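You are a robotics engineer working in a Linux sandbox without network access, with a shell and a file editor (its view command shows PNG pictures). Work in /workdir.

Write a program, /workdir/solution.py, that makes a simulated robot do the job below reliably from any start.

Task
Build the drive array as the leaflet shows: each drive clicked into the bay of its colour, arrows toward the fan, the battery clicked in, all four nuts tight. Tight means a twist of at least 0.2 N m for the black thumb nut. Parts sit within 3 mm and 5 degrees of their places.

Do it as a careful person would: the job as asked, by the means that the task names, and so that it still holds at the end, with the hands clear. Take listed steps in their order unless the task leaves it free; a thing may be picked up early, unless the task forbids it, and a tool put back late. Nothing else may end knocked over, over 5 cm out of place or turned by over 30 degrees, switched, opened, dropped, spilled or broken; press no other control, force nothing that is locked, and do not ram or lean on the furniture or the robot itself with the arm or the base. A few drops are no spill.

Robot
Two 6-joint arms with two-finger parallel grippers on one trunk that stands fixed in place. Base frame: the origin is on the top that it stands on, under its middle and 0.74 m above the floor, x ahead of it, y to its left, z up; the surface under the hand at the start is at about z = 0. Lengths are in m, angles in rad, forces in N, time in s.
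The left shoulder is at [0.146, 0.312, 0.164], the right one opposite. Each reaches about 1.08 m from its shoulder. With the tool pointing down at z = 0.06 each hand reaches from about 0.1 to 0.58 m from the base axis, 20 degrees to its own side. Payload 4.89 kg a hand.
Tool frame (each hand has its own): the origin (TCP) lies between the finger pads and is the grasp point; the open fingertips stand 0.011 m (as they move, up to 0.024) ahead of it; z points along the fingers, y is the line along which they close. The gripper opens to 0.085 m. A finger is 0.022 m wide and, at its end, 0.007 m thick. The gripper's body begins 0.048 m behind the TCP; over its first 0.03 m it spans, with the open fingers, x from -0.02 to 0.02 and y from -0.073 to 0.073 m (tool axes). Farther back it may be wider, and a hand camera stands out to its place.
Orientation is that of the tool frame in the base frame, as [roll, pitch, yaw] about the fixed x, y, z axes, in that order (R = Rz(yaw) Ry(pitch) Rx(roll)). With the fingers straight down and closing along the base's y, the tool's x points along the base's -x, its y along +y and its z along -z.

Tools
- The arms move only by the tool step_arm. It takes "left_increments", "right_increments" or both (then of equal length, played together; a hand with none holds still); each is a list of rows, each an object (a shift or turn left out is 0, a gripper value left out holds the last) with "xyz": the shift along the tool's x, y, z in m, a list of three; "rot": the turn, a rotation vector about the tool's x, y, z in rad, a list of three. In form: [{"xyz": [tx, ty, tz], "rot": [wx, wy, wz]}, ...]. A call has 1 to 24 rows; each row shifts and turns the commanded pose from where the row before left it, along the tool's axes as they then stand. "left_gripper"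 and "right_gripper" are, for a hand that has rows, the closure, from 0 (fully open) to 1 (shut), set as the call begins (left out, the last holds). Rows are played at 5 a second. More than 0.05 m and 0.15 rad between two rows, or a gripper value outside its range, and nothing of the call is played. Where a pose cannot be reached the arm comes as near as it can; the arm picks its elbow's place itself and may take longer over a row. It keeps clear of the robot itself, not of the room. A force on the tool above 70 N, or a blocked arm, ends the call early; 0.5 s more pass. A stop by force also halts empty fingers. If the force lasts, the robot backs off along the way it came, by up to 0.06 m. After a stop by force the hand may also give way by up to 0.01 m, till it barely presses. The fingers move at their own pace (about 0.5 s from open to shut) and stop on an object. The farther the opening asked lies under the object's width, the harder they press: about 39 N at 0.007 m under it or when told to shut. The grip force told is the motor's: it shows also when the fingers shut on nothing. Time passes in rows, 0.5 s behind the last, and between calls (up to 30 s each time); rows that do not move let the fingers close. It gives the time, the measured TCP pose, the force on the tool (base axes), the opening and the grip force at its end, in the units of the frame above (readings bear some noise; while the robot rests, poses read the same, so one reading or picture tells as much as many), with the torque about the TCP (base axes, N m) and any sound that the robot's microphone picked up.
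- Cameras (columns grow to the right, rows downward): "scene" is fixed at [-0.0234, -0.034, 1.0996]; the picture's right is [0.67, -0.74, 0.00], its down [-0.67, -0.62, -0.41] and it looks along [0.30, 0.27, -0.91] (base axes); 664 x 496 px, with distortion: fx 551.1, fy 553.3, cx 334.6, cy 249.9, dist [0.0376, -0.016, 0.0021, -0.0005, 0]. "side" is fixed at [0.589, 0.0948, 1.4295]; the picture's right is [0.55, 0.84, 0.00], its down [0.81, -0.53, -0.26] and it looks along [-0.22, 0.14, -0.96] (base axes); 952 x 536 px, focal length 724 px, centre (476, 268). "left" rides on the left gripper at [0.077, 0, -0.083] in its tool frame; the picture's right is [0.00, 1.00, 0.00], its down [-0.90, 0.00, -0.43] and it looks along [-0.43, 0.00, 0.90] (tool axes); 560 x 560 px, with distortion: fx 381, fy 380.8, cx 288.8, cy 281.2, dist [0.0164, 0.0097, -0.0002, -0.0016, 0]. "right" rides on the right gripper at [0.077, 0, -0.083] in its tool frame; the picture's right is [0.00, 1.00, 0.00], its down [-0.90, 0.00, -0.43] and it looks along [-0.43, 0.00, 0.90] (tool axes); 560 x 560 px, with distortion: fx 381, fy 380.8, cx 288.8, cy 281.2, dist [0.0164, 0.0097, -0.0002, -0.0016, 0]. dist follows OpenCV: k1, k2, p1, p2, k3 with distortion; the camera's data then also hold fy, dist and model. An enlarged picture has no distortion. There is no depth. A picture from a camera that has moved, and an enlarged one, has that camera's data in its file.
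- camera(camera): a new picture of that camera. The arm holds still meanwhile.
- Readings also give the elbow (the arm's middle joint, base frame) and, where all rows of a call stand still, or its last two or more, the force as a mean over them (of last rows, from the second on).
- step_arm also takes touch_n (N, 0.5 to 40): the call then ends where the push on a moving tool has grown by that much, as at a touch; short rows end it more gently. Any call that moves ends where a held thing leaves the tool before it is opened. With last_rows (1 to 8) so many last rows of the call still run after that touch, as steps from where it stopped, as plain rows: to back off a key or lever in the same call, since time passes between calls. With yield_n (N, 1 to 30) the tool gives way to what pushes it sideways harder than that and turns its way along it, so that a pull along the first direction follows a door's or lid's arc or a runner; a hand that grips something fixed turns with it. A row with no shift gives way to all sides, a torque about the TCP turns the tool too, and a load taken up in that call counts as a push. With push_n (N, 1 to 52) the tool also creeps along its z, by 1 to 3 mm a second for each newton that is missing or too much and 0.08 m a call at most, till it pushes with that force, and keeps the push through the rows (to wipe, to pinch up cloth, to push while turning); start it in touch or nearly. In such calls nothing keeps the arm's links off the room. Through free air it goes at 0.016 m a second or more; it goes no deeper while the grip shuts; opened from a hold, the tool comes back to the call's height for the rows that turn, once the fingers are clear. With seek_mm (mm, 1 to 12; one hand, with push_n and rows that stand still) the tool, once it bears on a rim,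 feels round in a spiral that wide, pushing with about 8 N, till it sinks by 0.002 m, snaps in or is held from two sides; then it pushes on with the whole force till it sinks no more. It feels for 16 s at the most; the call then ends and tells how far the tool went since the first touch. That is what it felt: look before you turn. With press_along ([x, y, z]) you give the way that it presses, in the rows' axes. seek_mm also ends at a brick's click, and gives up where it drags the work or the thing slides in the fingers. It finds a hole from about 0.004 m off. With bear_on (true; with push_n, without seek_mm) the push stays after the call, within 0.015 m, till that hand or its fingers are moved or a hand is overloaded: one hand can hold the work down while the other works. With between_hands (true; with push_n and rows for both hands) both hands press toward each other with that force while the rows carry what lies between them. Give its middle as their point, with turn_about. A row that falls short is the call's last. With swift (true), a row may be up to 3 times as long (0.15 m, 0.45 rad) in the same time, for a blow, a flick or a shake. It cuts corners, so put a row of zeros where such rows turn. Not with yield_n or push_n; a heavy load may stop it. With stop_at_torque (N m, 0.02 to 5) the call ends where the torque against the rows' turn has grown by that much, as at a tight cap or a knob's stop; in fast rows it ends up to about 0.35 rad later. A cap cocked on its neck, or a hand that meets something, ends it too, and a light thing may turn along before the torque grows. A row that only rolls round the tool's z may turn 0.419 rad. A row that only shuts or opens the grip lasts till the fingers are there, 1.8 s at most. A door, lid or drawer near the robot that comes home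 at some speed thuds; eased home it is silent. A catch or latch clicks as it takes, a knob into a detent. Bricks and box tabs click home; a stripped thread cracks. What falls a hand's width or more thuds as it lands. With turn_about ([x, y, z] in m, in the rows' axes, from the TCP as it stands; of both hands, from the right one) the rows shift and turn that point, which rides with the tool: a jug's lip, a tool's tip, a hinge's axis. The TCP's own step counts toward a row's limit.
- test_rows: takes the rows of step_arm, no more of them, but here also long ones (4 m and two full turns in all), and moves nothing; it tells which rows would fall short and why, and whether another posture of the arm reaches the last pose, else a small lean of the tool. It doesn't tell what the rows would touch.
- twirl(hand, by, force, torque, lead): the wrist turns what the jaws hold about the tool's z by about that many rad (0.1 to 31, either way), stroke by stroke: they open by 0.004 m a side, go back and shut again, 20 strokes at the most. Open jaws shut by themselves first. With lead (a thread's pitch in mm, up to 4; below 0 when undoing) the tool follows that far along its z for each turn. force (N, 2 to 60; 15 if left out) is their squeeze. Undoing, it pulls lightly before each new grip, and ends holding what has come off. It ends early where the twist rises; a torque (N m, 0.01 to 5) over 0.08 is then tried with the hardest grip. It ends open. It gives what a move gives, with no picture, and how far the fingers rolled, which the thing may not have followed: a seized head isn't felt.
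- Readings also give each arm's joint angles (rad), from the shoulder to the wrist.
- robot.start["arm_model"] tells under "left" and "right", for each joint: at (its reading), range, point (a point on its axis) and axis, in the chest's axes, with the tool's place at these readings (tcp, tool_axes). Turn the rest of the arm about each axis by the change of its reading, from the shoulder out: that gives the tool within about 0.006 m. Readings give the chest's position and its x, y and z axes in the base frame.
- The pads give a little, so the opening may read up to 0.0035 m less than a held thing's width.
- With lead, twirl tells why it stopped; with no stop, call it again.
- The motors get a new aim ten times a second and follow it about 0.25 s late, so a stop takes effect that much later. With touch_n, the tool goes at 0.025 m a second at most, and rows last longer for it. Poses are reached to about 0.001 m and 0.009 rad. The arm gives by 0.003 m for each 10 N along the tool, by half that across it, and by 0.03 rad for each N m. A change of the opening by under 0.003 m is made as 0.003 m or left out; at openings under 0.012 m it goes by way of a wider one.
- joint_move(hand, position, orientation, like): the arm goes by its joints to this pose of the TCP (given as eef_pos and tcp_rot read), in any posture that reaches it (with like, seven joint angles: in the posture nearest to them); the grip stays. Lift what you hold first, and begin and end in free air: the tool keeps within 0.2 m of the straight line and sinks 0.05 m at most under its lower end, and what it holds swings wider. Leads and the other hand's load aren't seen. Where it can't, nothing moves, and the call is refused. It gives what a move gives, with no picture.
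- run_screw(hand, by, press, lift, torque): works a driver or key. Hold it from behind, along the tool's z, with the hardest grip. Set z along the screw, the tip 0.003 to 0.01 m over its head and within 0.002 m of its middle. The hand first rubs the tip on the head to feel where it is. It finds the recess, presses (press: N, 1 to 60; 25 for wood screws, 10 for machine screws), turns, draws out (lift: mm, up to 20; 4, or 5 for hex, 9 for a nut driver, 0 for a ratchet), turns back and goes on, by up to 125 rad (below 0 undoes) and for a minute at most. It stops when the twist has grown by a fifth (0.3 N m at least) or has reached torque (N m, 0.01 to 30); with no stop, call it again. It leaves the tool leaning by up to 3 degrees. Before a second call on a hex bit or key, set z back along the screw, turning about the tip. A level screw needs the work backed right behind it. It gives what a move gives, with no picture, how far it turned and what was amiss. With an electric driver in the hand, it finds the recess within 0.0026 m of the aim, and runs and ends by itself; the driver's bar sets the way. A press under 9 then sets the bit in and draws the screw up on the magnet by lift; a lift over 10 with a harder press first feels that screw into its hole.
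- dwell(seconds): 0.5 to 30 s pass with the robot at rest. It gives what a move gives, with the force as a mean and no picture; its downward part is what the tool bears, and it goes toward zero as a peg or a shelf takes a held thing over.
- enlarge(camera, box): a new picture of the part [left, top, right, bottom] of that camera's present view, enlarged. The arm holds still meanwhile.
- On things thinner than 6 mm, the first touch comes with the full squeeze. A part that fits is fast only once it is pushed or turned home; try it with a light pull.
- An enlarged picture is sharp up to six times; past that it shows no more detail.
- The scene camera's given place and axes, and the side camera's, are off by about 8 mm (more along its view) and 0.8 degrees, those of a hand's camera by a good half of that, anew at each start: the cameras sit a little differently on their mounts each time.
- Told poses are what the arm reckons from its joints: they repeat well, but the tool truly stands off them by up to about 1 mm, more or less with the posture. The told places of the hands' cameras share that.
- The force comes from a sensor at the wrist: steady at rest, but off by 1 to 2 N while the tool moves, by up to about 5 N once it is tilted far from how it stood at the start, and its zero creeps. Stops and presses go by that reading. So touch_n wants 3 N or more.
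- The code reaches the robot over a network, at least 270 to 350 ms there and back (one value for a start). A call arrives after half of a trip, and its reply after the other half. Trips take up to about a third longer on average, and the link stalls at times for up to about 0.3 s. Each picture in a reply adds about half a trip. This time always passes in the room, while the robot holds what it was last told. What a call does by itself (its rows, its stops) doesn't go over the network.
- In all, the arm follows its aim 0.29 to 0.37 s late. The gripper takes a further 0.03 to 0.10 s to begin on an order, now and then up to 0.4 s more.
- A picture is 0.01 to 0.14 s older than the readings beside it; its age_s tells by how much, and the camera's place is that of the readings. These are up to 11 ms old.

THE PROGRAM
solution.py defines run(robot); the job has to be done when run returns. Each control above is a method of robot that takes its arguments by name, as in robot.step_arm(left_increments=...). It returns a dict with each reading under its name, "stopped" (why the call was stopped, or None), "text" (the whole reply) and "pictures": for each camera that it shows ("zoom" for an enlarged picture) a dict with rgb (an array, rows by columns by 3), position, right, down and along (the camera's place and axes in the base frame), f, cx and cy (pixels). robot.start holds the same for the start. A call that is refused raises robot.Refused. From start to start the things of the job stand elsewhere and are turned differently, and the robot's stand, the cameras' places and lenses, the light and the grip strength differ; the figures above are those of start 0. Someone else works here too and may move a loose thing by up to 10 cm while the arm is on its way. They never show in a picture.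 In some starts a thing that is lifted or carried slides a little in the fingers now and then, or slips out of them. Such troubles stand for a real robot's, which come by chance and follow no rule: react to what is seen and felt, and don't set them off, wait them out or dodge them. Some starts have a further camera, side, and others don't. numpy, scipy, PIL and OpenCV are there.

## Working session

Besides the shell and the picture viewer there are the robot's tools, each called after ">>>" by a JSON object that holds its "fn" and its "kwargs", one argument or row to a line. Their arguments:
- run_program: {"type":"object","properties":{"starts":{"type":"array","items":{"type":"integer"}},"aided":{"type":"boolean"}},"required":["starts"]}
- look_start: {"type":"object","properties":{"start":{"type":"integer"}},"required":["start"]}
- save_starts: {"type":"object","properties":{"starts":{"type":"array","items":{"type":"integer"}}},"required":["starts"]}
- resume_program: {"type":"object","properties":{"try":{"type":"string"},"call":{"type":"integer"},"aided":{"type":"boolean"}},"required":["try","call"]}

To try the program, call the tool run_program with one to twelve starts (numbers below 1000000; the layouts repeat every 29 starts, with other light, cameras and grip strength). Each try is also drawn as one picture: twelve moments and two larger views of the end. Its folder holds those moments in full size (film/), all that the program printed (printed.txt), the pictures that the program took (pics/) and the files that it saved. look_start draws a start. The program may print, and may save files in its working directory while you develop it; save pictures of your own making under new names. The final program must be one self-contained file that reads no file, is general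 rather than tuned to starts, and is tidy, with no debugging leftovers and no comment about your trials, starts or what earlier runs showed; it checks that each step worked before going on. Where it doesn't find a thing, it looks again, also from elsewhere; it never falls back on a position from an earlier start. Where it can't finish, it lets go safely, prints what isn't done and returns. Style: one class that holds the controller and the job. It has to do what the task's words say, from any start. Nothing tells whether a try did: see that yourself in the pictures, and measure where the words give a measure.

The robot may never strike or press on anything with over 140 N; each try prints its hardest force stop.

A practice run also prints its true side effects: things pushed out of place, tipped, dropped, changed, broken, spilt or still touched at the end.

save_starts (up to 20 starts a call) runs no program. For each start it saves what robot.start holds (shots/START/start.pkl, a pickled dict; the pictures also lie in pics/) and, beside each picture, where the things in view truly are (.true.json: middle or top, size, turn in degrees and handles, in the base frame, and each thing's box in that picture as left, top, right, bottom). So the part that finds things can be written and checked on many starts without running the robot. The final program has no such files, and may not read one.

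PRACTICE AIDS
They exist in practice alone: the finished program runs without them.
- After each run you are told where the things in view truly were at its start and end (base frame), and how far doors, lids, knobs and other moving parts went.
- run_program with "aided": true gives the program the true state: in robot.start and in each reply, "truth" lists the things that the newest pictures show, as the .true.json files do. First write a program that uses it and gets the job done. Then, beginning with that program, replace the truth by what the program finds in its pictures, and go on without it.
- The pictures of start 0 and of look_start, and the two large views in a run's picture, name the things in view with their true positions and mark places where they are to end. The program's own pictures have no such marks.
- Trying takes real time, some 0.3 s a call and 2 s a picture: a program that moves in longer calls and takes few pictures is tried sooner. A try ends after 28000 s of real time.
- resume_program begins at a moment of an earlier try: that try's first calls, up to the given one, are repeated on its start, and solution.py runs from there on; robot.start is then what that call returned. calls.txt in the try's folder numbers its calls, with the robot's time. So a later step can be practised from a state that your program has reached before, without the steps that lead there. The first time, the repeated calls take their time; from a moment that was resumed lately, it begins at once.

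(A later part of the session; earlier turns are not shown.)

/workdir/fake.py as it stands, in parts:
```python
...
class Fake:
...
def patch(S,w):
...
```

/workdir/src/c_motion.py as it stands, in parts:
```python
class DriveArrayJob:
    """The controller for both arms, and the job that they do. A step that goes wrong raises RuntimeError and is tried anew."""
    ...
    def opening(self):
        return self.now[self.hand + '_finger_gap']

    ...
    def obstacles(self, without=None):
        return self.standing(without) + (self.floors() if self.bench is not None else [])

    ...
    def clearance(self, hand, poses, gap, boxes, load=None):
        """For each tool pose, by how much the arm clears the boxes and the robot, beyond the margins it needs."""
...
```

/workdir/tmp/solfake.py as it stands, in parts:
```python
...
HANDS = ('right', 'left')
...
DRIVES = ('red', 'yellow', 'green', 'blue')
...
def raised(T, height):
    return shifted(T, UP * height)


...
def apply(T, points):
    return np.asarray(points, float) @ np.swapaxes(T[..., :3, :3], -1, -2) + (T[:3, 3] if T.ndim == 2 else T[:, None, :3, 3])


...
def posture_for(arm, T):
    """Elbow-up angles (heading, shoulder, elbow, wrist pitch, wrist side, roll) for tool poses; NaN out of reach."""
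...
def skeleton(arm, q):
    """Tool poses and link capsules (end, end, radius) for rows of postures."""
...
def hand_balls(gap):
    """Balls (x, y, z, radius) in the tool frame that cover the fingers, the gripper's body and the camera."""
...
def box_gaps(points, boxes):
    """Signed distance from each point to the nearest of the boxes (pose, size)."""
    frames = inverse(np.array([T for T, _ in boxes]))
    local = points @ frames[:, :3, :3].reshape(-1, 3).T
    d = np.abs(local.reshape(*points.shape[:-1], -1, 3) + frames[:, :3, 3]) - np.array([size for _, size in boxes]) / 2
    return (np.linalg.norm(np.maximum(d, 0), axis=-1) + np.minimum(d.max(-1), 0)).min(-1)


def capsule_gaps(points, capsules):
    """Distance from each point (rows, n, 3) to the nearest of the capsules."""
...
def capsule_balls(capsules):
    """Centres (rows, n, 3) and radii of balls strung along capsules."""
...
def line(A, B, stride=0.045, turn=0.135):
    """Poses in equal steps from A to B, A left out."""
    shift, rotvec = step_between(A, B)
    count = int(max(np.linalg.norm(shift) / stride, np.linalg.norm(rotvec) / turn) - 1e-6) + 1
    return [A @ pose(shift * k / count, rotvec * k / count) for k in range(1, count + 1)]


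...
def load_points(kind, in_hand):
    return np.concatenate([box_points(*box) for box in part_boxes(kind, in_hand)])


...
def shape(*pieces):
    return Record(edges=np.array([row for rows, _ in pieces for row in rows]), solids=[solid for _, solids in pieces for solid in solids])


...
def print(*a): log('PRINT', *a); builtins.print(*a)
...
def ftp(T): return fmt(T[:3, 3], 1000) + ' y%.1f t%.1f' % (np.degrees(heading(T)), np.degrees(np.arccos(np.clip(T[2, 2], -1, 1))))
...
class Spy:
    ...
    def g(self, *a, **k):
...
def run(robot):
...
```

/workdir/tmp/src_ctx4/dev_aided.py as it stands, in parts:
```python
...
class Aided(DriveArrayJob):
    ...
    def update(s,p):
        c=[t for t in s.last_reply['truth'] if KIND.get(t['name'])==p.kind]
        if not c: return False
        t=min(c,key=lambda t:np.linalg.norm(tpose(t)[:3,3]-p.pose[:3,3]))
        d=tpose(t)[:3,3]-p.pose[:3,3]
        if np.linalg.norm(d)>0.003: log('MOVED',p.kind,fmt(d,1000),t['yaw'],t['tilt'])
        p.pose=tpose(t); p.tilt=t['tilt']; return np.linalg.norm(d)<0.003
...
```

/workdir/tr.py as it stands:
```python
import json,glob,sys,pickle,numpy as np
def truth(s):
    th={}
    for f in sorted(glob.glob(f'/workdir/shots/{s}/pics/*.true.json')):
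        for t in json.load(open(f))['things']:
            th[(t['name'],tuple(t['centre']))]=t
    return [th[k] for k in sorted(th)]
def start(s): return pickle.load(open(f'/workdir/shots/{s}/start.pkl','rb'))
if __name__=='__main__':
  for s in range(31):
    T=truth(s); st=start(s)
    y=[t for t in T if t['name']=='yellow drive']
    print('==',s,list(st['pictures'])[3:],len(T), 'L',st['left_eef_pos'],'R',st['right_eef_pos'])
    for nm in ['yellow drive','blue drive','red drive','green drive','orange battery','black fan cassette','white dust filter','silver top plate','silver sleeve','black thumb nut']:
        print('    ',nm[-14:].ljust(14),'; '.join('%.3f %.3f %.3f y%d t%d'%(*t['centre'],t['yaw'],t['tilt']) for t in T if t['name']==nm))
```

```bash
cd /workdir; cat src/e_job.py src/f_run.py; cat build.sh fk.sh
```

```text
    # ------------------------------------------------------------ handling a part

    def take(self, part, way):
        """Checks from above that the part is still there, and grips it."""
        part.pose, grip = way.source, way.grip
        if not self.travel(backed(part.pose @ grip.pose, self.hover(part)), grip.gap):
            self.shunned.append(part.pose @ grip.pose)
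            raise RuntimeError('the hand cannot get over it')
        views, solids = [self.photo(self.surroundings(part, 0.012))], self.solids(part)
        starts = [part.pose @ pose(shift) for shift in ((0, 0, 0), (0.002, 0.002, 0), (-0.002, -0.002, 0), (0.002, -0.002, 0), (-0.002, 0.002, 0))]
        score, T = best_fit(views, SHAPES[part.kind], starts, (0.002, 0.002, 0.001, 0.015, 0.015, 0.05), solids, 0.003)
        if score < 0.55 or (part.kind in DRIVES and slant(T) < 0.5 and apart(T, right_way(views, part.kind, T, solids))[1] > 1):
            part.support = 0
            raise RuntimeError('it is not where it was')
        part.pose, take = T, T @ grip.pose
        self.settle(backed(take, 0.035), (0, 0, 0.02))
        goal = shifted(self.aim[self.hand], take[:3, 3] - backed(take, 0.035)[:3, 3])
        if not self.glide(goal, stride=0.005, touch_n=5, rest=1):
            self.shunned.append(take)
            if apart(self.tool(), take)[0] > 0.003:
                raise RuntimeError('the fingers met something on their way down')
            self.rise(0.002)
        self.follow([], 0, rest=4)
        if abs(self.opening() - grip.width) > 0.0025:
            self.follow([], grip.gap, rest=3)
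            raise RuntimeError('the fingers did not get hold of it')
        nominal = inverse(grip.pose)
        part.in_hand = shifted(nominal, ((inverse(self.tool()) @ T)[:3, 3] - nominal[:3, 3]) * (1, 0, 1))
        part.grip, part.source, self.held, self.heard = grip, T, part, ''

    def lift(self):
        if not self.rise(LIFT, stride=0.007, touch_n=15, rest=0):
            self.release()
            raise RuntimeError('it is stuck')

    def measure(self, points):
        """Finds how the held part sits in the fingers, where it may have slid; returns the view."""
        part = self.held
        view = self.photo(np.r_[self.surroundings(part, 0.012), points])
        expected = view.tool @ part.in_hand
        closing = np.abs(expected[:3, :3].T @ view.tool[:3, 1])
        give = np.r_[0.0007 * closing + (0.0007 if part.kind == 'plate' else 0.002) * (1 - closing), 0.008 + 0.03 * closing]
        form, solids = SHAPES[part.kind], self.solids(part)
        score, T = best_fit([view], form, [raised(expected, -slide) for slide in np.arange(-1, 6) * 0.0025], give, solids, 0.002)
        if score < 0.62:
            chance = np.random.default_rng(0)
            starts = [view.tool @ pose(chance.normal(0, 0.003, 3) * (1, 0, 1) + (0, 0, 0.015)) @ lean(chance.normal(0, 0.12)) @
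                      pose((0, 0, -0.015)) @ inverse(view.tool) @ raised(expected, -0.004) for _ in range(40)]
            score, T = best_fit([view], form, [T] + starts, 3 * give, solids, 0.003)
        if score > 0.45:
            part.in_hand, part.pose = inverse(view.tool) @ T, T
        return view

    def foot_height(self, part, goal):
        """How high the held part is over its goal."""
        return (self.tool() @ part.in_hand)[2, 3] - goal[2, 3]

    def release(self):
        gap, self.held = min(self.held.grip.width + 0.007, OPEN), None
        self.follow([], gap, rest=3)

    def set_down(self, goals):
        """Sets the held part down at the first of the goals that the hand can get to, or else where it came from."""
        part = self.held
        goals = [*goals, part.source]
        puts = np.array(goals) @ inverse(part.in_hand)
        room = self.clearance(self.hand, raised(puts, 0.002), min(part.grip.width + 0.007, OPEN), self.obstacles(part))
        for k in [*np.flatnonzero(room[:-1] > -0.002)[:8], -1]:
            if self.travel(raised(puts[k], LIFT)):
                self.measure(np.empty((0, 3)))
                self.glide(raised(goals[k] @ inverse(part.in_hand), 0.012), stride=0.02)
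                break
        self.rise(-self.foot_height(part, goals[k]) - 0.008, stride=0.003, touch_n=3.5)
        self.release()
        part.sure = False
        self.glide(backed(self.aim[self.hand], 0.05), stride=0.02)

    def turn_up(self, part):
        """Sets a part that cannot be taken straight to its place down on a free spot: upright, or else with room to turn it."""
        for stances in ([np.eye(4)], lying(part.kind), [lean(np.pi)]):
            goals = [goal for goal in self.resting_places(part, stances) if goal[2, 2] > 0.9 or self.can_turn(part, goal)]
            if way := self.choose(part, turning_grips(part.kind, part.pose), goals, 0.015):
                self.take(part, way)
                self.lift()
                self.set_down([goals[way.goal], *goals])
                return
        raise RuntimeError('no grip on it is in reach')

    def target(self, part, seat, view):
        """Where the part belongs, going by a view from above that place."""
        if part.kind in BAYS or part.kind == 'sleeve':
            self.track_chassis(view)
        if part.kind in ROUND:
            top = self.chassis @ pose((*seat[:2, 3], POST_TOP))
            for span in (1, 5):
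                starts = [top @ pose((x, y, 0)) for x, y in itertools.product(np.arange(-span, span + 1) * 0.0015, repeat=2)]
                score, T = best_fit([view], SHAPES['post'], starts, (0.002, 0.002, 0.0003, 0.003, 0.003, 0.01), self.solids(), 0.001)
                if score > 0.55:
                    self.move_chassis(shifted(self.chassis, (T - top)[:3, 3]))
                if score > 0.55 or part.kind == 'sleeve':
                    break
            else:
                raise RuntimeError('its post is not to be seen')
        return self.chassis @ seat

    def feel_in(self):
        """Lets the hand feel for the opening under the part that it has set on a rim."""
        self.play([{}] * 3, push_n=9, seek_mm=3, press_along=(-self.tool()[2, :3]).tolist())

    def rock(self):
        """Wiggles the held plate under a light push, so that no corner stays caught on a post's shoulder."""
        moves = ('rot', (0, 0, 0.009)), ('xyz', (0, 0.001, 0)), ('xyz', (0.001, 0, 0))
        for reach in (1, 2):
            self.play([{key: [times * reach * value for value in move]} for key, move in moves for times in (1, 0, -2, 0, 1, 0, 0)], push_n=5)

    def enter(self, part, seat, depth):
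        """Lines the held part up with its bay or post and lowers it till it is surely in."""
        kind, foot = part.kind, pose((0, 0, -SIZES[part.kind][2] / 2))
        rim = depth - (0.002 if kind == 'nut' else 0.0035)
        for attempt in range(5):
            over = raised(self.chassis @ seat @ inverse(part.in_hand), depth + (0.04 if kind in ROUND else 0.02))
            if not (self.glide(over) if attempt else self.travel(over)):
                raise RuntimeError('the hand cannot get to its place')
            mouth = raised(self.chassis @ seat @ foot, depth)
            view = self.measure(box_points(mouth, (0.03, 0.03, 0.02) if kind == 'nut' else (0.13, 0.11, 0.01)))
            if kind == 'nut' and (slant(part.in_hand) > 0.06 or abs(part.in_hand[0, 3]) > 0.0025):
                raise RuntimeError('it sits askew in the fingers')
            goal = self.target(part, seat, view)
            self.settle(raised(goal @ inverse(part.in_hand), depth + 0.006), (part.in_hand @ foot)[:3, 3])
            self.rise(-0.015, stride=0.002, touch_n=4)
            if self.foot_height(part, goal) > rim and attempt >= (2 if kind in BAYS else 0 if kind == 'nut' else 1):
                self.feel_in()
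                if kind in BAYS and self.foot_height(part, goal) < rim:
                    self.glide(raised(goal @ inverse(part.in_hand), self.foot_height(part, goal) + 0.002))
            if self.foot_height(part, goal) < rim and np.linalg.norm((part.pose - goal)[:2, 3]) < 0.005:
                return
            self.rise(max(depth - self.foot_height(part, goal), 0) + 0.012, rest=0)
        raise RuntimeError('it does not go in')

    def offset(self, part):
        """Looks at a part that has been let go in its place, and tells how it stands off that."""
        frame = self.surroundings(part, 0.045 if part.kind in BAYS or part.kind == 'sleeve' else 0.015)
        views = self.views_round(part.pose[:3, 3], 0.33, frame) if part.kind == 'plate' else [self.photo(frame)]
        if part.kind in BAYS or part.kind == 'sleeve':
            self.track_chassis(views[0])
        home = self.chassis @ part.seat
        twists = (0, 0.17, 0.35) if part.kind == 'nut' else (0,)
        starts = [raised(home, height) @ spin(twist) for height in (0, 0.003, 0.006, 0.01) for twist in twists]
        give = (0.0015, 0.0015, 0.003, 0.02, 0.02, 0.2 if part.kind == 'nut' else 0.02)
        score, T = best_fit(views, SHAPES[part.kind], starts, give, self.solids(part), 0.002)
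        if score < 0.5:
            raise RuntimeError('it is not to be seen in its place')
        part.pose = T
        return inverse(home) @ T

    def press(self, part):
        """Presses a part in its bay home from above with the shut fingers."""
        top = apply(part.pose, (0, 0, SIZES[part.kind][2] / 2))
        self.glide(shifted(self.aim[self.hand], top + 0.03 * UP - apply(self.aim[self.hand], (0, 0, finger_lead(0)))), gap=0, rest=4)
        self.rise(-0.043, stride=0.003, touch_n=32 if part.kind in CLICKING else 12, rest=3)
        self.rise(0.05, gap=part.grip.gap)

    def push_home(self, part):
        """Pushes the entered part down, lets it go, and checks that it has clicked and sits in its place."""
        clicks, goal = part.kind in CLICKING, self.chassis @ part.seat
        for _ in range(4):
            self.rise(-self.foot_height(part, goal) - (0.011 if clicks else 0.002), stride=0.004, touch_n=30 if clicks else 12, rest=3)
            if self.foot_height(part, goal) < 0.008:
                break
            if part.kind not in BAYS:
                self.feel_in()
        if part.kind == 'plate':
            self.rock()
        self.rise(self.tool()[2, 3] - self.aim[self.hand][2, 3] + 0.0005, rest=1)
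        self.release()
        self.rise(0.06)
        for pressed in range(3):
            if is_home(part.kind, self.offset(part)) and (pressed == 2 or not clicks or 'snap' in self.heard):
                return
            if pressed == 2 or part.kind not in BAYS:
                raise RuntimeError('it does not sit in its place')
            self.press(part)

    def tighten(self, part):
        """Runs the entered nut down its post and tightens it."""
        self.held, arm = None, self.arms[self.hand]
        for _ in range(4):
            self.note(self.robot.twirl(hand=self.hand, by=25, lead=PITCH_MM, torque=NUT_TORQUE))
            self.aim[self.hand], tight = self.tool(), 'rose to the torque' in self.now['text']
            roll = posture_for(arm, self.tool())[5]
            self.glide(raised(self.tool(), 0.02) @ spin(np.clip(roll, arm.low[5] + 0.1, arm.high[5] - 0.1) - roll), gap=0.04)
            if is_home('nut', self.offset(part)) and tight:
                self.rise(0.04)
                return
            upright = pose(part.pose[:3, 3]) @ spin(heading(self.tool() @ DOWN))
            self.settle(upright @ DOWN @ pose((0, 0, 0.004 - finger_lead(0.026))), (0, 0, 0.02))
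        raise RuntimeError('it does not get tight')

    def install(self, part):
        """Takes a part to its place and returns True, or sets it down better for the next attempt."""
        seats, depth = self.seats(part.kind)
        begun = [seat for seat in seats if is_entered(part.kind, inverse(self.chassis @ seat) @ part.pose, depth)]
        way = self.choose(part, seating_grips(part.kind), [self.chassis @ seat for seat in begun or seats], depth)
        if way is None:
            self.turn_up(part)
            return False
        seat = (begun or seats)[way.goal]
        if part.kind == 'plate' and not begun and self.travel(raised(self.chassis @ seat @ way.grip.pose, 0.15), OPEN):
            self.track_chassis(self.photo(box_points(self.chassis @ pose((0, 0, 0.05)), (0.15, 0.29, 0.1))))
        self.take(part, way)
        if not begun:
            self.lift()
            self.enter(part, seat, depth)
        elif part.kind == 'plate':
            self.rise(0.005)
        part.seat = seat
        if part.kind == 'nut':
            self.tighten(part)
        else:
            self.push_home(part)
        part.pose = self.chassis @ seat
        return True

    def recover(self, part):
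        """Frees the hand after a mishap and finds out where the part is now."""
        self.forget(part)
        self.parts.append(part)
        part.seat = None
        if self.held:
            with contextlib.suppress(RuntimeError):
                self.rise(0.02)
                self.set_down(self.resting_places(part, [np.eye(4)]))
                return
        self.glide(backed(self.aim[self.hand], 0.04), stride=0.02)
        if not (part.support and self.inspect(part)):
            self.look_again(part)

    # ------------------------------------------------------------ the job

    def prepare(self):
        for self.hand in HANDS:
            self.withdraw()
        self.change_hands()
        self.find_chassis()
        self.unseen = 0.135
        self.calibrate()
        self.scan(*self.survey(), dict.fromkeys(sum(STEPS, ())))
        self.unseen = -1
        self.change_hands()
        self.calibrate()

    def do_step(self, kinds):
        """Installs the parts of one step of the leaflet; one that gives trouble waits till after the others."""
        waiting = list(kinds)
        for _ in range(3 * len(kinds) + 8):
            part = self.find(waiting[0])
            if part is None:
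                raise RuntimeError(f'no loose part is to be found for: {waiting[0]}')
            try:
                if self.install(part):
                    waiting.pop(0)
            except (RuntimeError, self.robot.Refused) as trouble:
                print(f'{part.kind}: {trouble}')
                waiting.append(waiting.pop(0))
                self.recover(part)
            if not waiting:
                return
        raise RuntimeError('too many attempts have failed')

    def work(self):
        try:
            self.prepare()
            for kinds in STEPS:
                self.do_step(kinds)
            print('The drive array is built.')
        except (RuntimeError, self.robot.Refused) as trouble:
            missing = list(sum(STEPS, ()))
            for part in self.parts:
                if part.seat is not None:
                    missing.remove(part.kind)
            print(f'Stopped: {trouble}. Not done: {", ".join(missing)}.')
        if self.held:
            self.set_down([])
        self.rise(0.08)


def run(robot):
    DriveArrayJob(robot).work()
cd /workdir/src
case $1 in
 dev) (cat a_head.py b_vision.py b2_shapes.py b3_search.py c_motion.py d_look.py e_job.py; echo; echo "CHECK = ${CHECK:-0}"; cat dev_log.py $2) > ../solution.py;;
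 *) cat a_head.py b_vision.py b2_shapes.py b3_search.py c_motion.py d_look.py e_job.py f_run.py > ../solution.py;;
esac
cd ..; python -m py_compile solution.py; wc -l solution.py
cd /workdir; export OMP_NUM_THREADS=1
cp solution.py tmp/solfake.py
echo "$@" | tr ' ' '\n' | xargs -P2 -I{} sh -c 'python fake.py {} 2>&1 | tail -12; grep -hE "FEWVIEWS|CALVIEWS|NUTVIEWS|== turn_up" tmp/f{}/log.txt | cut -c1-45 | tr "\n" ";"; echo'
```

```bash
cd /workdir; cat st.py; cat fake.py; cat src/dev_log.py src/dev_drop.py; tail -30 tmp/f15/log.txt | cut -c1-220
```

```text
# restore a job's state from a run's index; views from its pictures
import sys,time,pickle,glob,json
exec(''.join(open(f'/workdir/src/{f}.py').read() for f in ('a_head','b_vision','b2_shapes','b3_search','c_motion','d_look','e_job')))
from tr import start
np.set_printoptions(precision=1,suppress=True,linewidth=170)
def ftp(T): return str(T[:3,3]*1000)+' y%.1f t%.1f'%(np.degrees(heading(T)),np.degrees(np.arccos(np.clip(T[2,2],-1,1))))
def index(run):
    I=pickle.load(open(f'/workdir/runs/{run}/index.pkl','rb'))
    F=[f for f in sorted(glob.glob(f'/workdir/runs/{run}/pics/*.png'),key=lambda f:int(f.split('/')[-1].split('_')[0])) if '/000_' not in f]
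    for i,f in zip(I,F): i['file']=f
    return I
def job(run,i):
    j=DriveArrayJob(Record(start=start(int(run.split('start')[1])%29))); j.hand=i['hand']; j.chassis,j.bench=i['chassis'],i['bench']; j.unseen=-1
    j.parts=[Record(**{'support':.9 if p['sure'] else .4,**p}) for p in i['parts']]; j.decoys=i.get('decoys',[])
    for h in HANDS: j.aim[h]=skeleton(j.arms[h],j.parked(h))[0][0]
    j.aim[j.hand]=i['tool']
    return j
def view(i):
    p=json.load(open(i['file'][:-3]+'json')); p['rgb']=cv2.imread(i['file'])[...,::-1].copy()
    b=hand_balls(i['gap'])[3:]; v=make_view(p,i['correction'],np.c_[apply(i['tool'],b[:,:3]),b[:,3]]); v.tool=i['tool']; return v
def why(self,hand,T,gap,boxes):
    arm,other=self.arms[hand],HANDS[hand==HANDS[0]]
    q=posture_for(arm,T[None])
    if not np.all((q>arm.low)&(q<arm.high)): k=np.flatnonzero(~((q>arm.low)&(q<arm.high))[0])[0]; return 'lim%d:%.2f'%(k,q[0][k])
    T,capsules=skeleton(arm,q); balls=hand_balls(gap); gripper,radii=apply(T,balls[:,:3]),balls[:,3]
    links,lr=capsule_balls(capsules[1:]); wrist,wr=capsule_balls(capsules[3:])
    body=skeleton(self.arms[other],self.parked(other))[1]+capsules[:2]
    gaps=[box_gaps(gripper,boxes)-radii-np.where(radii>.01,.005,.001),box_gaps(links,boxes)-lr-.005,capsule_gaps(gripper,body)-radii-.012,capsule_gaps(wrist,body)-wr-.012]
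    m=[g.min() for g in gaps]; k=int(np.argmin(m)); n=gaps[k].argmin()
    b=np.argmin([box_gaps((gripper,links)[k][0,n][None],[b])[0] for b in boxes]) if k<2 else 0
    return ['gb','lb','gs','ws'][k]+'%d/%d:%.1f'%(n,b-len(boxes),m[k]*1000)
# kinematic stand-in for the robot with perception stubbed, for catching plain errors offline
import numpy as np, sys, os, time
from scipy.spatial.transform import Rotation as Rot
from tr import start,truth
KIND={'yellow drive':'yellow','blue drive':'blue','red drive':'red','green drive':'green','orange battery':'battery','black fan cassette':'fan','white dust filter':'filter','silver top plate':'plate','silver sleeve':'sleeve','black thumb nut':'nut'}
class Fake:
    class Refused(Exception): pass
    def __init__(s,n,S=None):
        s.start=dict(start(n)); s.now=dict(s.start); s.t=0; s.S=S; s.held=None; s.pics=0; s.calls=0; s.things=[]
        if S is None: return
        for t in truth(n):
            if t['name'] in KIND:
                k=KIND[t['name']]; c=np.array(t['centre'])
                if k=='plate': c[2]-=0.0185
                T=S.pose(c)@S.spin(np.radians(t['yaw'])+np.pi/2)
                if k in S.DRIVES or k=='plate': T[:3,:3]=np.eye(3)
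                if k=='nut': T=T@S.lean(np.radians(t['tilt']))
                if k=='fan' and t['tilt']>45: T=T@S.pose(rotvec=(np.radians(t['tilt']),0,0))
                s.things.append(S.Record(kind=k,pose=T))
        g=[t for t in truth(n) if t['name']=='white dust filter'][0]['centre']
        s.chassis=S.pose((np.round((g[0]-.1475-.0275)/.05)*.05+.0275,g[1]+.255,S.DECK))
    def tool(s,h): return s.S.pose(s.now[h+'_eef_pos'],Rot.from_euler('xyz',s.now[h+'_tcp_rot']).as_rotvec())
    def step_arm(s,**k):
        h='left' if 'left_increments' in k else 'right'; s.now=dict(s.now); s.calls+=1
        p=np.array(s.now[h+'_eef_pos']); R=Rot.from_euler('xyz',s.now[h+'_tcp_rot']); rows=k[h+'_increments']; assert 1<=len(rows)<=24
        if h+'_gripper' in k:
            gap=.085*(1-k[h+'_gripper'])
            if gap<.001 and not s.held and s.S:
                T=s.tool(h); tip=s.S.apply(T,(0,0,.015))
                th=min(s.things,key=lambda t:s.S.box_gaps(tip[None],s.S.part_boxes(t.kind,t.pose))[0])
                if s.S.box_gaps(tip[None],s.S.part_boxes(th.kind,th.pose))[0]<.008:
                    s.held=th; th.rel=s.S.inverse(T)@th.pose; gap=.016 if th.kind=='plate' else min(np.abs(th.rel[1,:3])@s.S.SIZES[th.kind],.026 if th.kind=='nut' else .016 if th.kind=='sleeve' else 1)
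            elif s.held:
                if s.held.kind=='plate': s.held.pose=s.S.levelled(s.held.pose,s.held.pose[2,3])
                s.held=None
            s.now[h+'_finger_gap']=gap
        for r in rows:
            x=np.array(r.get('xyz',[0,0,0.])); w=np.array(r.get('rot',[0,0,0.])); assert np.linalg.norm(x)<=.05 and np.linalg.norm(w)<=.15,r
            p=p+R.apply(x); R=R*Rot.from_rotvec(w)
        text=''
        if s.held and 'touch_n' in k and k['touch_n'] not in (4,15):
            p[2]+={30:.011,12:.002,3.5:.008}[k['touch_n']]; text='as much as was asked\nheard a snap'
        s.t+=len(rows)*.2+.9; s.now.update({h+'_eef_pos':p.tolist(),h+'_tcp_rot':R.as_euler('xyz').tolist(),'clock':s.t,'text':text,'stopped':None})
        if s.held: s.held.pose=s.tool(h)@s.held.rel
        return s.now
    def twirl(s,**k):
        if s.held: s.held.pose[2,3]=.142; s.held=None
        s.now=dict(s.now,text='rose to the torque' if k['by']>6 else ''); s.t+=30; return s.now
    def test_rows(s,**k): return {'text':''}
    def enlarge(s,camera,box): s.pics+=1; s.t+=1; return {}
def patch(S,w):
    def photo(self,points=None):
        self.robot.enlarge(camera=self.hand,box=None); T=self.tool()
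        return S.Record(tool=T,camera=T@self.mount[self.hand],f=381,centre=np.array([280,280]))
    S.DriveArrayJob.photo=photo
    sees=lambda v,P:np.all(np.abs(S.project(v,P)-280)<275)
    S.find_labels=lambda v:(w.chassis,{}) if sees(v,S.apply(w.chassis,[p for _,p in S.label_places()])) else None
    S.fit_mount=lambda vs:(S.log('CALVIEWS',len(vs)),(np.eye(4),w.chassis,0) if len(vs)>2 else None)[1]
    def sightings(self,views,area,kind,wanted,solids):
        out=[]
        for t in w.things:
            if t.kind==kind and self.is_new(kind,t.pose):
                n=sum(sees(v,t.pose[:3,3]) for v in views)
                if n<2: S.log('FEWVIEWS',kind,n,t.pose[:3,3])
                if n: out.append((.8,t.pose.copy() if kind!='nut' else S.pose(t.pose[:3,3])))
        return out
    S.DriveArrayJob.sightings=sightings
    def best_fit(views,form,starts,*a):
        k=next(k for k in S.SHAPES if S.SHAPES[k] is form)
        if k in('chassis','post'): return .9,starts[len(starts)//2]
        t=min((t for t in w.things if t.kind==k),key=lambda t:S.apart(t.pose,starts[0])[0])
        if S.apart(t.pose,starts[0])[0]>.02: return .1,starts[0]
        T=t.pose.copy()
        if k in S.ROUND: T=min((T@S.spin(a) for a in np.arange(360)*np.pi/180),key=lambda T:S.apart(T,starts[0])[1])
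        return .9,T
    S.best_fit=best_fit; S.right_way=lambda v,k,T,s:T
    S.fit_nut=lambda views,g,solids:(S.log('NUTVIEWS',len(views)),best_fit(views,S.SHAPES['nut'],[g]))[1]
if __name__=='__main__':
    n=int(sys.argv[1]); os.makedirs(f'/workdir/tmp/f{n}',exist_ok=True); os.chdir(f'/workdir/tmp/f{n}')
    sys.path.insert(0,"/workdir/tmp"); import solfake as S
    w=Fake(n,S); patch(S,w); S.builtins=type('B',(),{'print':staticmethod(lambda *a,**k:print(*a,**k) if 'file' in k else print(n,*a))})
    S.Spy.save=lambda s:0
    S.run(w); print(n,'clock %.0f calls %d pics %d cpu %.0f'%(w.t,w.calls,w.pics,time.process_time()))


import pickle, time, traceback, builtins
LOG = open('log.txt', 'w')
def log(*a): builtins.print(*a, file=LOG, flush=True)
def print(*a): log('PRINT', *a); builtins.print(*a)
def fmt(v, k=1, d=1): return '[' + ' '.join('%.*f' % (d, x * k) for x in v) + ']'
def ftp(T): return fmt(T[:3, 3], 1000) + ' y%.1f t%.1f' % (np.degrees(heading(T)), np.degrees(np.arccos(np.clip(T[2, 2], -1, 1))))
STACK = []; CAP = 2500
class Spy:
    def __init__(s, robot):
        s.r = robot; s.start = robot.start; s.Refused = robot.Refused; s.n = 0; s.job = None; s.index = []; s.clock = 0
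    def __getattr__(s, name):
        def call(**k):
            j = s.job; h = j.hand
            if s.clock > CAP: raise TimeoutError('dev cap')
            r = getattr(s.r, name)(**k); s.n += 1
            if name in ('camera', 'enlarge'):
                s.index.append(dict(n=s.n, name=name, tag='/'.join(STACK), hand=h, tool=j.tool(), gap=j.opening(), truth=r.get('truth'), correction=j.correction[h], chassis=j.chassis, bench=j.bench, decoys=list(j.decoys), aim=dict(j.aim),
                                    parts=[{a: b for a, b in vars(p).items() if a != 'grip'} for p in j.parts], held=[p is j.held for p in j.parts]))
                log(s.n, 'pic', '/'.join(STACK[1:]), k.get('box'))
            elif name == 'test_rows':
                if 'fall short' in r['text']: log(s.n, 'TEST', r['text'][:260].replace('\n', '|'))
            else:
                ex = [l for l in r['text'].split('\n') if not l.startswith(('left_', 'right_', 'chest', 'clock', 'left joints', 'right joints', 'head pan'))]
                ex = ' | '.join(ex).replace('the force on the tool changed by as much as was asked; the commanded pose now lies on the row\'s line, as far along as the tool got', 'TOUCH')
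                o = ' '.join(f'{a}={np.round(b, 2)}' for a, b in k.items() if not a.endswith('increments') and a not in ('hand', 'press_along'))
                s.clock = r['clock']
                log(s.n, name[:4], h[0].upper(), '%.0fs' % r['clock'], fmt(r[h + '_eef_pos'], 1000), fmt(np.array(r[h + '_tcp_rot']) % (2 * np.pi) - [np.pi, 0, 0] - 2 * np.pi * (np.array(r[h + '_tcp_rot']) < 0) * [0, 1, 1], 57.296),
                    'F', fmt(r.get(h + '_mean force', r[h + '_force'])), 'g%.1f' % (r[h + '_finger_gap'] * 1000), o.replace(h + '_gripper', 'c'), ex)
            return r
        return call
    def save(s): pickle.dump(s.index, open('index.pkl', 'wb'))
def trace(name):
    f = getattr(DriveArrayJob, name)
    def g(self, *a, **k):
        kind = next((getattr(x, 'kind', x) for x in a if isinstance(x, (str, Record))), '')
        STACK.append(name + (' ' + kind if isinstance(kind, str) and kind else ''))
        if name in ('install', 'turn_up', 'recover', 'inspect'): log('=====', name, kind, ftp(a[0].pose)); self.robot.save()
        try:
            r = f(self, *a, **k)
        finally:
            STACK.pop()
        if name == 'choose': log('WAY', r and '%s cost %.2f gap %.0f grip %s take %s put %s' % (r.hand, r.cost, r.grip.gap * 1000, ftp(r.grip.pose @ DOWN), ftp(r.path[0] @ DOWN), ftp(r.path[-1] @ DOWN)))
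        if name == 'measure': log('INHAND', ftp(self.held.in_hand), 'moved', fmt((self.held.in_hand - inverse(self.held.grip.pose))[:3, 3], 1000))
        if name == 'offset': log('OFFSET', r is not None and ftp(r))
        if name == 'target': log('GOAL', ftp(r))
        if name == 'sightings': log('SIGHT', kind, '; '.join('%.2f %s' % (s, ftp(T)) for s, T in r))
        if name == 'inspect': log('INSPECT', r, ftp(a[0].pose))
        if name == 'calibrate': log('CAL', fmt(np.concatenate(step_between(np.eye(4), self.correction[self.hand])), 1000), ftp(self.chassis))
        return r
    setattr(DriveArrayJob, name, g)
for n in 'prepare calibrate survey find_chassis sightings inspect look_again install turn_up recover choose take measure set_down target enter offset press push_home tighten track_chassis'.split(): trace(n)
_best = best_fit
def best_fit(views, form, starts, *a):
    r = _best(views, form, starts, *a)
    if STACK and STACK[-1].split()[0] in ('take', 'measure', 'target', 'offset', 'track_chassis'):
        log('  fit', STACK[-1], next(k for k in SHAPES if SHAPES[k] is form), '%.2f' % r[0], ftp(r[1]), 'from first start', fmt((r[1] - starts[0])[:3, 3], 1000))
    return r
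_nut = fit_nut
def fit_nut(*a):
    r = _nut(*a); log('  fit nut %.2f' % r[0], len(a[0]), 'views'); return r
def run(robot):
    spy = Spy(robot); j = DriveArrayJob(spy); spy.job = j
    try:
        j.work()
        if CHECK:
            out = []
            for p in [p for p in j.parts if p.kind == 'nut' and p.seat is not None]:
                for k in (0, 1.57, -1.57, 3.14):
                    over = pose(p.pose[:3, 3]) @ spin(j.facing(p.pose[:3, 3]) + k) @ DOWN @ pose((0, 0, 0.004 - finger_lead(0.026)))
                    if j.travel(raised(over, 0.02), 0.04):
                        j.offset(p); j.settle(shifted(over, p.pose[:3, 3] - apply(over, (0, 0, finger_lead(0.026) - 0.004))), (0, 0, 0.02))
                        j.note(spy.twirl(hand=j.hand, by=2, lead=1.0, torque=0.22)); j.aim[j.hand] = j.tool(); j.rise(0.05, gap=0.04)
                        break
    except TimeoutError: print('CAP')
    except Exception: log(traceback.format_exc()); print('EXC', traceback.format_exc()[-400:])
    spy.save(); log('cpu', time.process_time(), 'clock', spy.clock)

# ---- deliberate drops
import random
PLAN = {}
_follow, _travel, _init = DriveArrayJob.follow, DriveArrayJob.travel, DriveArrayJob.__init__
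def init(self, robot):
    _init(self, robot)
    rng = random.Random(SEED + int(1e4 * (robot.start['left_eef_pos'][0] + 3 * robot.start['right_eef_pos'][1] + robot.start['pictures']['scene']['position'][0])))
    for kinds in GROUPS: PLAN[rng.choice(kinds)] = rng.uniform(0.1, 0.95)
    log('PLAN', PLAN)
def travel(self, goal, gap=None):
    self.doom = PLAN.pop(self.held.kind, None) if self.held else None
    return _travel(self, goal, gap)
def follow(self, poses, gap=None, rest=2, **options):
    if getattr(self, 'doom', None):
        k, self.doom = max(1, int(self.doom * len(poses))), None
        _follow(self, poses[:k], rest=1)
        part, self.held = self.held, None
        _follow(self, [], min(part.grip.width + 0.012, OPEN), rest=5); _follow(self, [], 0, rest=3); part.support = 0
        log('DROP', part.kind, ftp(part.pose), [(t['name'], t['centre'], t['yaw'], t['tilt']) for t in self.robot.camera(camera='scene').get('truth', []) if part.kind in t['name']])
        raise RuntimeError('TEST DROP')
    return _follow(self, poses, gap, rest, **options)
DriveArrayJob.__init__, DriveArrayJob.travel, DriveArrayJob.follow = init, travel, follow
SEED = 0; GROUPS = [('yellow', 'blue', 'green', 'red', 'battery'), ('fan', 'filter')]; CAP = 1100
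_step = DriveArrayJob.do_step
def do_step(self, kinds):
    if kinds[0] == 'sleeve': print('DONE'); raise TimeoutError
    try: _step(self, kinds)
    except RuntimeError as e:
        print('STEP FAILED', kinds, e)
        if self.held: raise
DriveArrayJob.do_step = do_step
140 step R 206s [228.0 115.4 157.0] [-0.5 -0.0 0.0] F [0.0 0.0 0.0] g14.0  
141 step R 209s [228.0 115.4 142.0] [-0.5 -0.0 0.0] F [0.0 0.0 0.0] g14.0 touch_n=4 
142 step R 212s [228.0 115.4 124.9] [-0.5 -0.0 0.0] F [0.0 0.0 0.0] g14.0 touch_n=30 as much as was asked | heard a snap
143 step R 214s [228.0 115.4 125.4] [-0.5 -0.0 0.0] F [0.0 0.0 0.0] g14.0  
144 step R 215s [228.0 115.4 125.4] [-0.5 -0.0 0.0] F [0.0 0.0 0.0] g20.0 c=0.76 
145 step R 217s [228.0 115.4 185.4] [-0.5 -0.0 0.0] F [0.0 0.0 0.0] g20.0  
146 pic push_home blue/offset blue None
OFFSET [0.2 -0.0 0.5] y-0.0 t0.5
===== install green [240.0 440.0 61.0] y0.0 t0.0
WAY right cost 0.41 gap 25 grip [-1.9 0.0 53.4] y180.0 t8.0 take [238.1 440.0 114.4] y180.0 t8.0 put [225.6 148.0 124.4] y180.0 t8.0
150 step R 221s [237.8 439.4 163.8] [-0.0 -8.0 0.0] F [0.0 0.0 0.0] g25.0 c=0.71 
151 pic take green None
152 step R 224s [237.8 440.4 149.8] [-0.5 -8.5 0.0] F [0.0 0.0 0.0] g25.0  
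153 step R 226s [237.8 440.4 114.8] [-0.5 -8.5 0.0] F [0.0 0.0 0.0] g25.0 touch_n=5 
154 step R 228s [237.8 440.4 114.8] [-0.5 -8.5 0.0] F [0.0 0.0 0.0] g14.0 c=1.0 
155 step R 230s [237.8 440.4 149.8] [-0.5 -8.5 0.0] F [0.0 0.0 0.0] g14.0 touch_n=15 
PRINT green: the hand cannot get to its place
===== recover green [240.0 439.9 96.0] y-0.0 t0.7
156 step R 231s [237.8 440.4 169.8] [-0.5 -8.5 0.0] F [0.0 0.0 0.0] g14.0  
158 step R 233s [375.8 419.5 151.8] [-0.0 -8.0 0.0] F [0.0 0.0 0.0] g14.0  
159 pic set_down/measure None
INHAND [-5.8 -0.1 53.5] y-0.0 t171.5 moved [-0.2 -0.1 0.4]
160 step R 236s [375.1 419.8 128.6] [-0.6 -8.5 0.1] F [0.0 0.0 0.0] g14.0  
161 step R 239s [375.1 419.8 116.8] [-0.6 -8.5 0.1] F [0.0 0.0 0.0] g14.0 touch_n=3.5 as much as was asked | heard a snap
162 step R 240s [375.1 419.8 116.8] [-0.6 -8.5 0.1] F [0.0 0.0 0.0] g20.0 c=0.76 
163 step R 242s [375.1 420.3 166.8] [-0.6 -8.5 0.1] F [0.0 0.0 0.0] g20.0  
===== inspect green [377.3 419.4 63.0] y0.0 t0.0
PRINT Stopped: the right arm finds no way to fold back. Not done: green, red, fan, filter, sleeve, sleeve, sleeve, sleeve, plate, nut, nut, nut, nut.
164 step R 244s [375.1 420.3 246.8] [-0.6 -8.5 0.1] F [0.0 0.0 0.0] g20.0  
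cpu 11.498209589 clock 244.09999999999997
```

```bash
cd /workdir; cat > t23.py <<'EOF'
import sys,os,pickle,numpy as np
sys.path.insert(0,'/workdir'); import fake
n=int(sys.argv[1]); os.makedirs(f'/workdir/tmp/g{n}',exist_ok=True); os.chdir(f'/workdir/tmp/g{n}')
sys.path.insert(0,"/workdir/tmp"); import solfake as S
w=fake.Fake(n,S); fake.patch(S,w); S.Spy.save=lambda s:0
_t=S.DriveArrayJob.travel
def travel(self,goal,gap=None):
    r=_t(self,goal,gap)
    if not r and self.held:
        d={k:v for k,v in vars(self).items() if k not in('robot','now','lens')}; d['goal']=goal; d['gap']=gap or self.opening()
        pickle.dump(d,open('/workdir/tmp/dump.pkl','wb')); print('dumped'); os._exit(0)
    return r
S.DriveArrayJob.travel=travel
S.run(w)
EOF
OMP_NUM_THREADS=1 python t23.py 15
cat > t24.py <<'EOF'
exec(open('st.py').read())
d=pickle.load(open('tmp/dump.pkl','rb')); j=DriveArrayJob(Record(start=start(15))); vars(j).update(d)
def parts(self,hand,poses,gap,boxes,load=None):
    arm, other = self.arms[hand], HANDS[hand == HANDS[0]]
    q = posture_for(arm, np.array(poses))
    T, capsules = skeleton(arm, q)
    balls = hand_balls(gap)
    gripper, radii = apply(T, balls[:, :3]), balls[:, 3]
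    links, link_radii = capsule_balls(capsules[1:])
    wrist, wrist_radii = capsule_balls(capsules[3:])
    resting = posture_for(self.arms[other], self.aim[other])
    idle, neighbour = skeleton(self.arms[other], resting)
    neighbour.append((apply(idle, [(0.02, 0, -0.12)])[0], apply(idle, [(0, 0, -0.03)])[0], 0.1))
    body = neighbour + capsules[:2]
    gaps = [box_gaps(gripper, boxes) - radii - np.where(radii > 0.01, 0.005, 0.001), box_gaps(links, boxes) - link_radii - 0.005,
            capsule_gaps(gripper, body) - radii - 0.012, capsule_gaps(wrist, body) - wrist_radii - 0.012,
            capsule_gaps(links, neighbour) - link_radii - 0.012]
    if load is not None:
        load = apply(T, load); gaps += [box_gaps(load, boxes) - 0.009, capsule_gaps(load, body) - 0.005]
    print(np.stack([g.min(1) for g in gaps],1)*1000)
    print([np.round(capsule_gaps(links,[c]).min(1)[0]*1000) for c in neighbour], [np.round((capsule_gaps(gripper,[c])-radii).min(1)[0]*1000) for c in neighbour])
load=load_points(j.held.kind,j.held.in_hand)
hs=[0,.02,.04,.07,.1,.13,.16,.2,.25,.3]
print(np.degrees(posture_for(j.arms['left'],j.aim['left'])))
parts(j,j.hand,[raised(j.aim[j.hand],h) for h in hs],j.gap,j.obstacles(j.held),load)
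parts(j,j.hand,[raised(j.goal,h) for h in hs],j.gap,j.obstacles(j.held),load)
EOF
python t24.py
```

```text
[-51.7 -17.2  37.4   0.   90.   -0.2]
[[22.4 34.2 47.1 55.9 55.9 12.8 62.4]
 [36.5 34.1 53.9 67.7 67.7 18.  62.4]
 [54.4 33.8 62.5 80.8 80.8 18.  62.5]
 [ nan  nan  nan  nan  nan  nan  nan]
 [ nan  nan  nan  nan  nan  nan  nan]
 [ nan  nan  nan  nan  nan  nan  nan]
 [ nan  nan  nan  nan  nan  nan  nan]
 [ nan  nan  nan  nan  nan  nan  nan]
 [ nan  nan  nan  nan  nan  nan  nan]
 [ nan  nan  nan  nan  nan  nan  nan]]
[np.float64(116.0), np.float64(162.0), np.float64(229.0), np.float64(503.0), np.float64(530.0), np.float64(438.0), np.float64(284.0)] [np.float64(59.0), np.float64(156.0), np.float64(292.0), np.float64(593.0), np.float64(631.0), np.float64(542.0), np.float64(391.0)]
[[ 24.6  71.  175.9 193.2 193.2  11.  202.1]
 [ 43.1  71.  179.7 186.8 186.8  11.  202.1]
 [ 62.4  71.  184.8 170.6 170.6  11.  202.1]
 [ 92.   71.  194.8 147.  147.   14.3 202.1]
 [121.8  71.  207.3 124.6 124.6  37.5 202. ]
 [151.7  71.  218.9 103.8 103.8  65.7 203.7]
 [181.6  71.  194.7  84.8  84.8  94.9 208.3]
 [221.5  71.  163.9  63.3  63.3 134.4 218.6]
 [261.6  71.  128.7  44.5  44.5 184.  233.2]
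 [261.6  71.   98.6  36.6  36.6 233.8 216.1]]
[np.float64(259.0), np.float64(253.0), np.float64(393.0), np.float64(541.0), np.float64(504.0), np.float64(414.0), np.float64(263.0)] [np.float64(188.0), np.float64(196.0), np.float64(417.0), np.float64(621.0), np.float64(590.0), np.float64(498.0), np.float64(343.0)]
```

```bash
cd /workdir; cat >> t24.py <<'EOF'
arm=j.arms[j.hand]; boxes=j.obstacles(j.held)
for ha,hb in ((0.04,0.1),(0.04,0.2),(0.04,0.3),(0.02,0.3)):
    A,B=raised(j.aim[j.hand],ha),raised(j.goal,hb)
    qa,qb=posture_for(arm,np.array([A,B])); close=skeleton(arm,np.linspace(qa,qb,20))[0]
    print(ha,hb,np.degrees(qa),j.clearance(j.hand,close,j.gap,boxes,load)*1000)
    print('  line',j.clearance(j.hand,line(A,B,0.015),j.gap,boxes,load)*1000)
print([(p.kind,ftp(p.pose)) for p in j.parts if p.kind in DRIVES])
EOF
python t24.py | tail -12; cat tmp/fake_all.txt | grep -E "built|Stopped" | tr '\n' ';'
```

```text
 [261.6  71.   98.6  36.6  36.6 233.8 216.1]]
[np.float64(259.0), np.float64(253.0), np.float64(393.0), np.float64(541.0), np.float64(504.0), np.float64(414.0), np.float64(263.0)] [np.float64(188.0), np.float64(196.0), np.float64(417.0), np.float64(621.0), np.float64(590.0), np.float64(498.0), np.float64(343.0)]
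0.04 0.1 [  71.8   62.9   17.2   -2.2   98.2 -108.3] [-1000.      9.2    -0.6    -8.7    -0.1     8.     18.9    32.5    47.3    49.8    35.5    22.4    14.1    15.4    18.1    28.3    40.8    38.     36.     37.5]
  line [  4.1  -9.8 -10.7  -6.5   7.4  21.4  35.3  48.3  34.4  20.5   6.8  -5.3  -5.   -0.5  12.7  23.7  19.3  21.4  25.3  29.6  37.5]
0.04 0.2 [  71.8   62.9   17.2   -2.2   98.2 -108.3] [-1000.      8.2    -2.1     7.7    21.8    35.5    47.7    50.4    54.2    59.3    65.7    67.1    64.2    62.2    60.9    60.1    58.     57.9    59.7    63.3]
  line [  5.3  -7.4 -11.   -6.5   5.7  20.4  35.3  50.2  46.   35.9  29.2  27.6  31.8  39.7  47.5  57.1  68.5  66.7  64.   62.3  61.6  62.   63.3]
0.04 0.3 [  71.8   62.9   17.2   -2.2   98.2 -108.3] [-1000.      7.8     3.6    21.6    40.4    45.9    47.8    50.1    53.3    47.2    38.8    32.6    28.9    26.9    25.6    26.4    27.1    29.2    32.     36.6]
  line [ 7.6 -2.8 -7.8  2.  12.1 23.5 36.7 44.6 47.6 51.2 55.3 59.9 61.2 55.3 50.1 45.2 40.4 36.4 33.5 30.8 28.5 26.4 25.4 25.5 26.7 29.  32.4 36.6]
0.02 0.3 [  71.8   61.8   22.3   -2.2   98.2 -108.3] [18.   7.8 -3.3  4.3 24.1 43.7 47.7 50.3 53.8 54.9 45.3 38.  33.1 30.  27.9 27.8 28.  29.5 32.1 36.6]
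  line [  8.   -2.1 -12.2  -9.2  -6.1   6.1  20.3  34.7  46.8  50.1  54.   55.2  56.2  60.4  59.8  54.4  48.6  43.6  39.4  36.3  32.9  29.9  27.6  26.4  26.2  27.3  29.4  32.6
  36.6]
[('yellow', '[227.5 181.   71. ] y0.0 t0.0'), ('blue', '[227.5 115.   71. ] y0.0 t0.0'), ('green', '[240.  439.9  96. ] y-0.0 t0.7'), ('red', '[240. 400.  61.] y0.0 t0.0')]
15 Stopped: the right arm finds no way to fold back. Not done: green, red, fan, filter, sleeve, sleeve, sleeve, sleeve, plate, nut, nut, nut, nut.;23 Stopped: no loose part is to be found for: nut. Not done: nut.;0 The drive array is built.;1 The drive array is built.;2 The drive array is built.;3 The drive array is built.;4 The drive array is built.;5 The drive array is built.;6 The drive array is built.;7 The drive array is built.;8 The drive array is built.;9 The drive array is built.;
```

```bash
cd /workdir; cat > t25.py <<'EOF'
from tr import start
import numpy as np
for s in range(31):
    S=start(s); print(s,np.round(S['pictures']['scene']['position'],2), np.round(S['pictures']['side']['position'],2) if 'side' in S['pictures'] else '')
EOF
python t25.py; ls runs | tail -5; ls runs/015_start65/film
```

```text
0 [-0.02 -0.03  1.1 ] [0.59 0.09 1.43]
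1 [-0.01 -0.1   1.14] [0.45 0.07 1.5 ]
2 [ 0.02 -0.03  1.07] [ 0.53 -0.1   1.4 ]
3 [0.01 0.06 1.09] [0.52 0.04 1.45]
4 [-0.01  0.    1.14] [0.14 0.94 0.5 ]
5 [0.22 0.15 1.11] [-0.16 -0.44  1.22]
6 [0.   0.01 1.12] [0.49 0.06 1.46]
7 [-0.05 -0.11  1.01] [ 0.48 -0.11  1.4 ]
8 [-0.03 -0.04  1.08] [0.51 0.19 1.41]
9 [-0.05 -0.03  1.17] [0.4  0.05 1.55]
10 [0.05 0.03 1.04] [0.57 0.06 1.39]
11 [-0.1  -0.1   1.04] [0.3  0.12 1.45]
12 [0.01 0.08 1.17] [ 0.51 -0.01  1.51]
13 [-0.01 -0.08  1.12] [ 0.53 -0.25  1.46]
14 [-0.15 -0.19  1.44] [ 0.48 -0.2   1.12]
15 [-0.11  0.03  0.83] [ 0.4  -0.01  1.13]
16 [-0.02 -0.18  1.12] [0.48 0.17 1.12]
17 [ 0.04 -0.03  1.1 ] [ 0.6  -0.18  1.44]
18 [0.07 0.17 1.12] [ 0.4  -0.23  1.46]
19 [-0.   -0.13  1.06] [0.57 0.03 1.06]
20 [0.38 0.03 1.13] [-0.16  0.02  1.47]
21 [-0.   0.   1.1] [0.52 0.61 1.38]
22 [-0.1   0.03  0.83] [0.49 0.29 1.12]
23 [-0.03 -0.08  1.16] [ 0.43 -0.28  1.5 ]
24 [-0.06 -0.03  1.08] [ 0.5  -0.07  1.42]
25 [-0.01 -0.    1.06] [ 0.59 -0.02  1.06]
26 [-0.09  0.06  1.08] [0.38 0.34 1.46]
27 [-0.07 -0.18  1.15] [ 0.42 -0.3   1.48]
28 [-0.01 -0.05  1.11] [ 0.51 -0.35  1.45]
29 [0.01 0.05 1.11] [0.35 0.54 1.44]
30 [-0.06 -0.08  1.07] [0.47 0.21 1.06]
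015_start75
015_start76
015_start77
015_start79
015_start81
00_0s.png
01_51s.png
02_105s.png
03_167s.png
04_230s.png
05_356s.png
06_496s.png
07_723s.png
08_889s.png
09_1183s.png
10_1429s.png
11_1692s.png
```

View /workdir/runs/015_start65/film/05_356s.png

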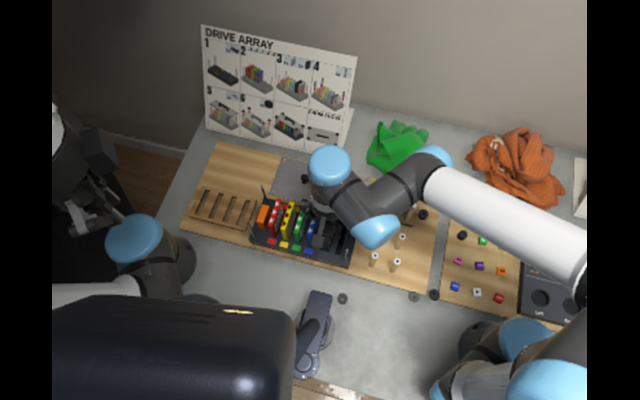

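```bash
cd /workdir; ls shots/15/pics shots/22/pics; ls runs/013_start44 runs/013_start44/film
```

```text
shots/15/pics:
000_left.json
000_left.png
000_left.true.json
000_right.json
000_right.png
000_right.true.json
000_scene.json
000_scene.png
000_scene.true.json
000_side.json
000_side.png
000_side.true.json

shots/22/pics:
000_left.json
000_left.png
000_left.true.json
000_right.json
000_right.png
000_right.true.json
000_scene.json
000_scene.png
000_scene.true.json
000_side.json
000_side.png
000_side.true.json
runs/013_start44:
calls.txt
film
film.png
index.pkl
log.txt
pics
printed.txt
solution.py

runs/013_start44/film:
00_0s.png
01_38s.png
02_102s.png
03_150s.png
04_237s.png
05_343s.png
06_530s.png
07_734s.png
08_993s.png
09_1255s.png
10_1609s.png
11_1925s.png
```

```bash
cd /workdir; python - <<'EOF'
import cv2,json,numpy as np
from tr import start
ims=[]
for s in (20,15,5):
    S=start(s); p=S['pictures']['side']; c=np.array(S['pictures']['scene']['position'])-p['position']
    x,y,z=c@p['right'],c@p['down'],c@p['along']; im=p['rgb'][...,::-1].copy()
    u,v=p['f']*x/z+p['cx'],p['f']*y/z+p['cy']; print(s,u,v,z,im.shape)
    if z>0: cv2.circle(im,(int(u),int(v)),12,(0,0,255),2)
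    ims.append(cv2.resize(im,(int(im.shape[1]*360/im.shape[0]),360)))
cv2.imwrite('v/a.png',np.hstack(ims))
for s in range(31):
    S=start(s)
    for a,b in (('side','scene'),('scene','side')):
        p=S['pictures'][a]; c=np.array(S['pictures'][b]['position'])-p['position']; x,y,z=c@p['right'],c@p['down'],c@p['along']
        u,v=p['f']*x/z+p['cx'],p['f']*y/z+p['cy']
        if z>0 and 0<u<p['rgb'].shape[1] and 0<v<p['rgb'].shape[0]: print('sees',s,a,u,v,z)
EOF
```

```text
20 761.0548641140288 -240.12584281268613 0.4708083499999998 (536, 952, 3)
15 -131.38050047491822 -301.1706409731124 0.36636841000000003 (536, 952, 3)
5 510.4320301926705 -412.4182888743759 0.5185602899999999 (536, 952, 3)
```

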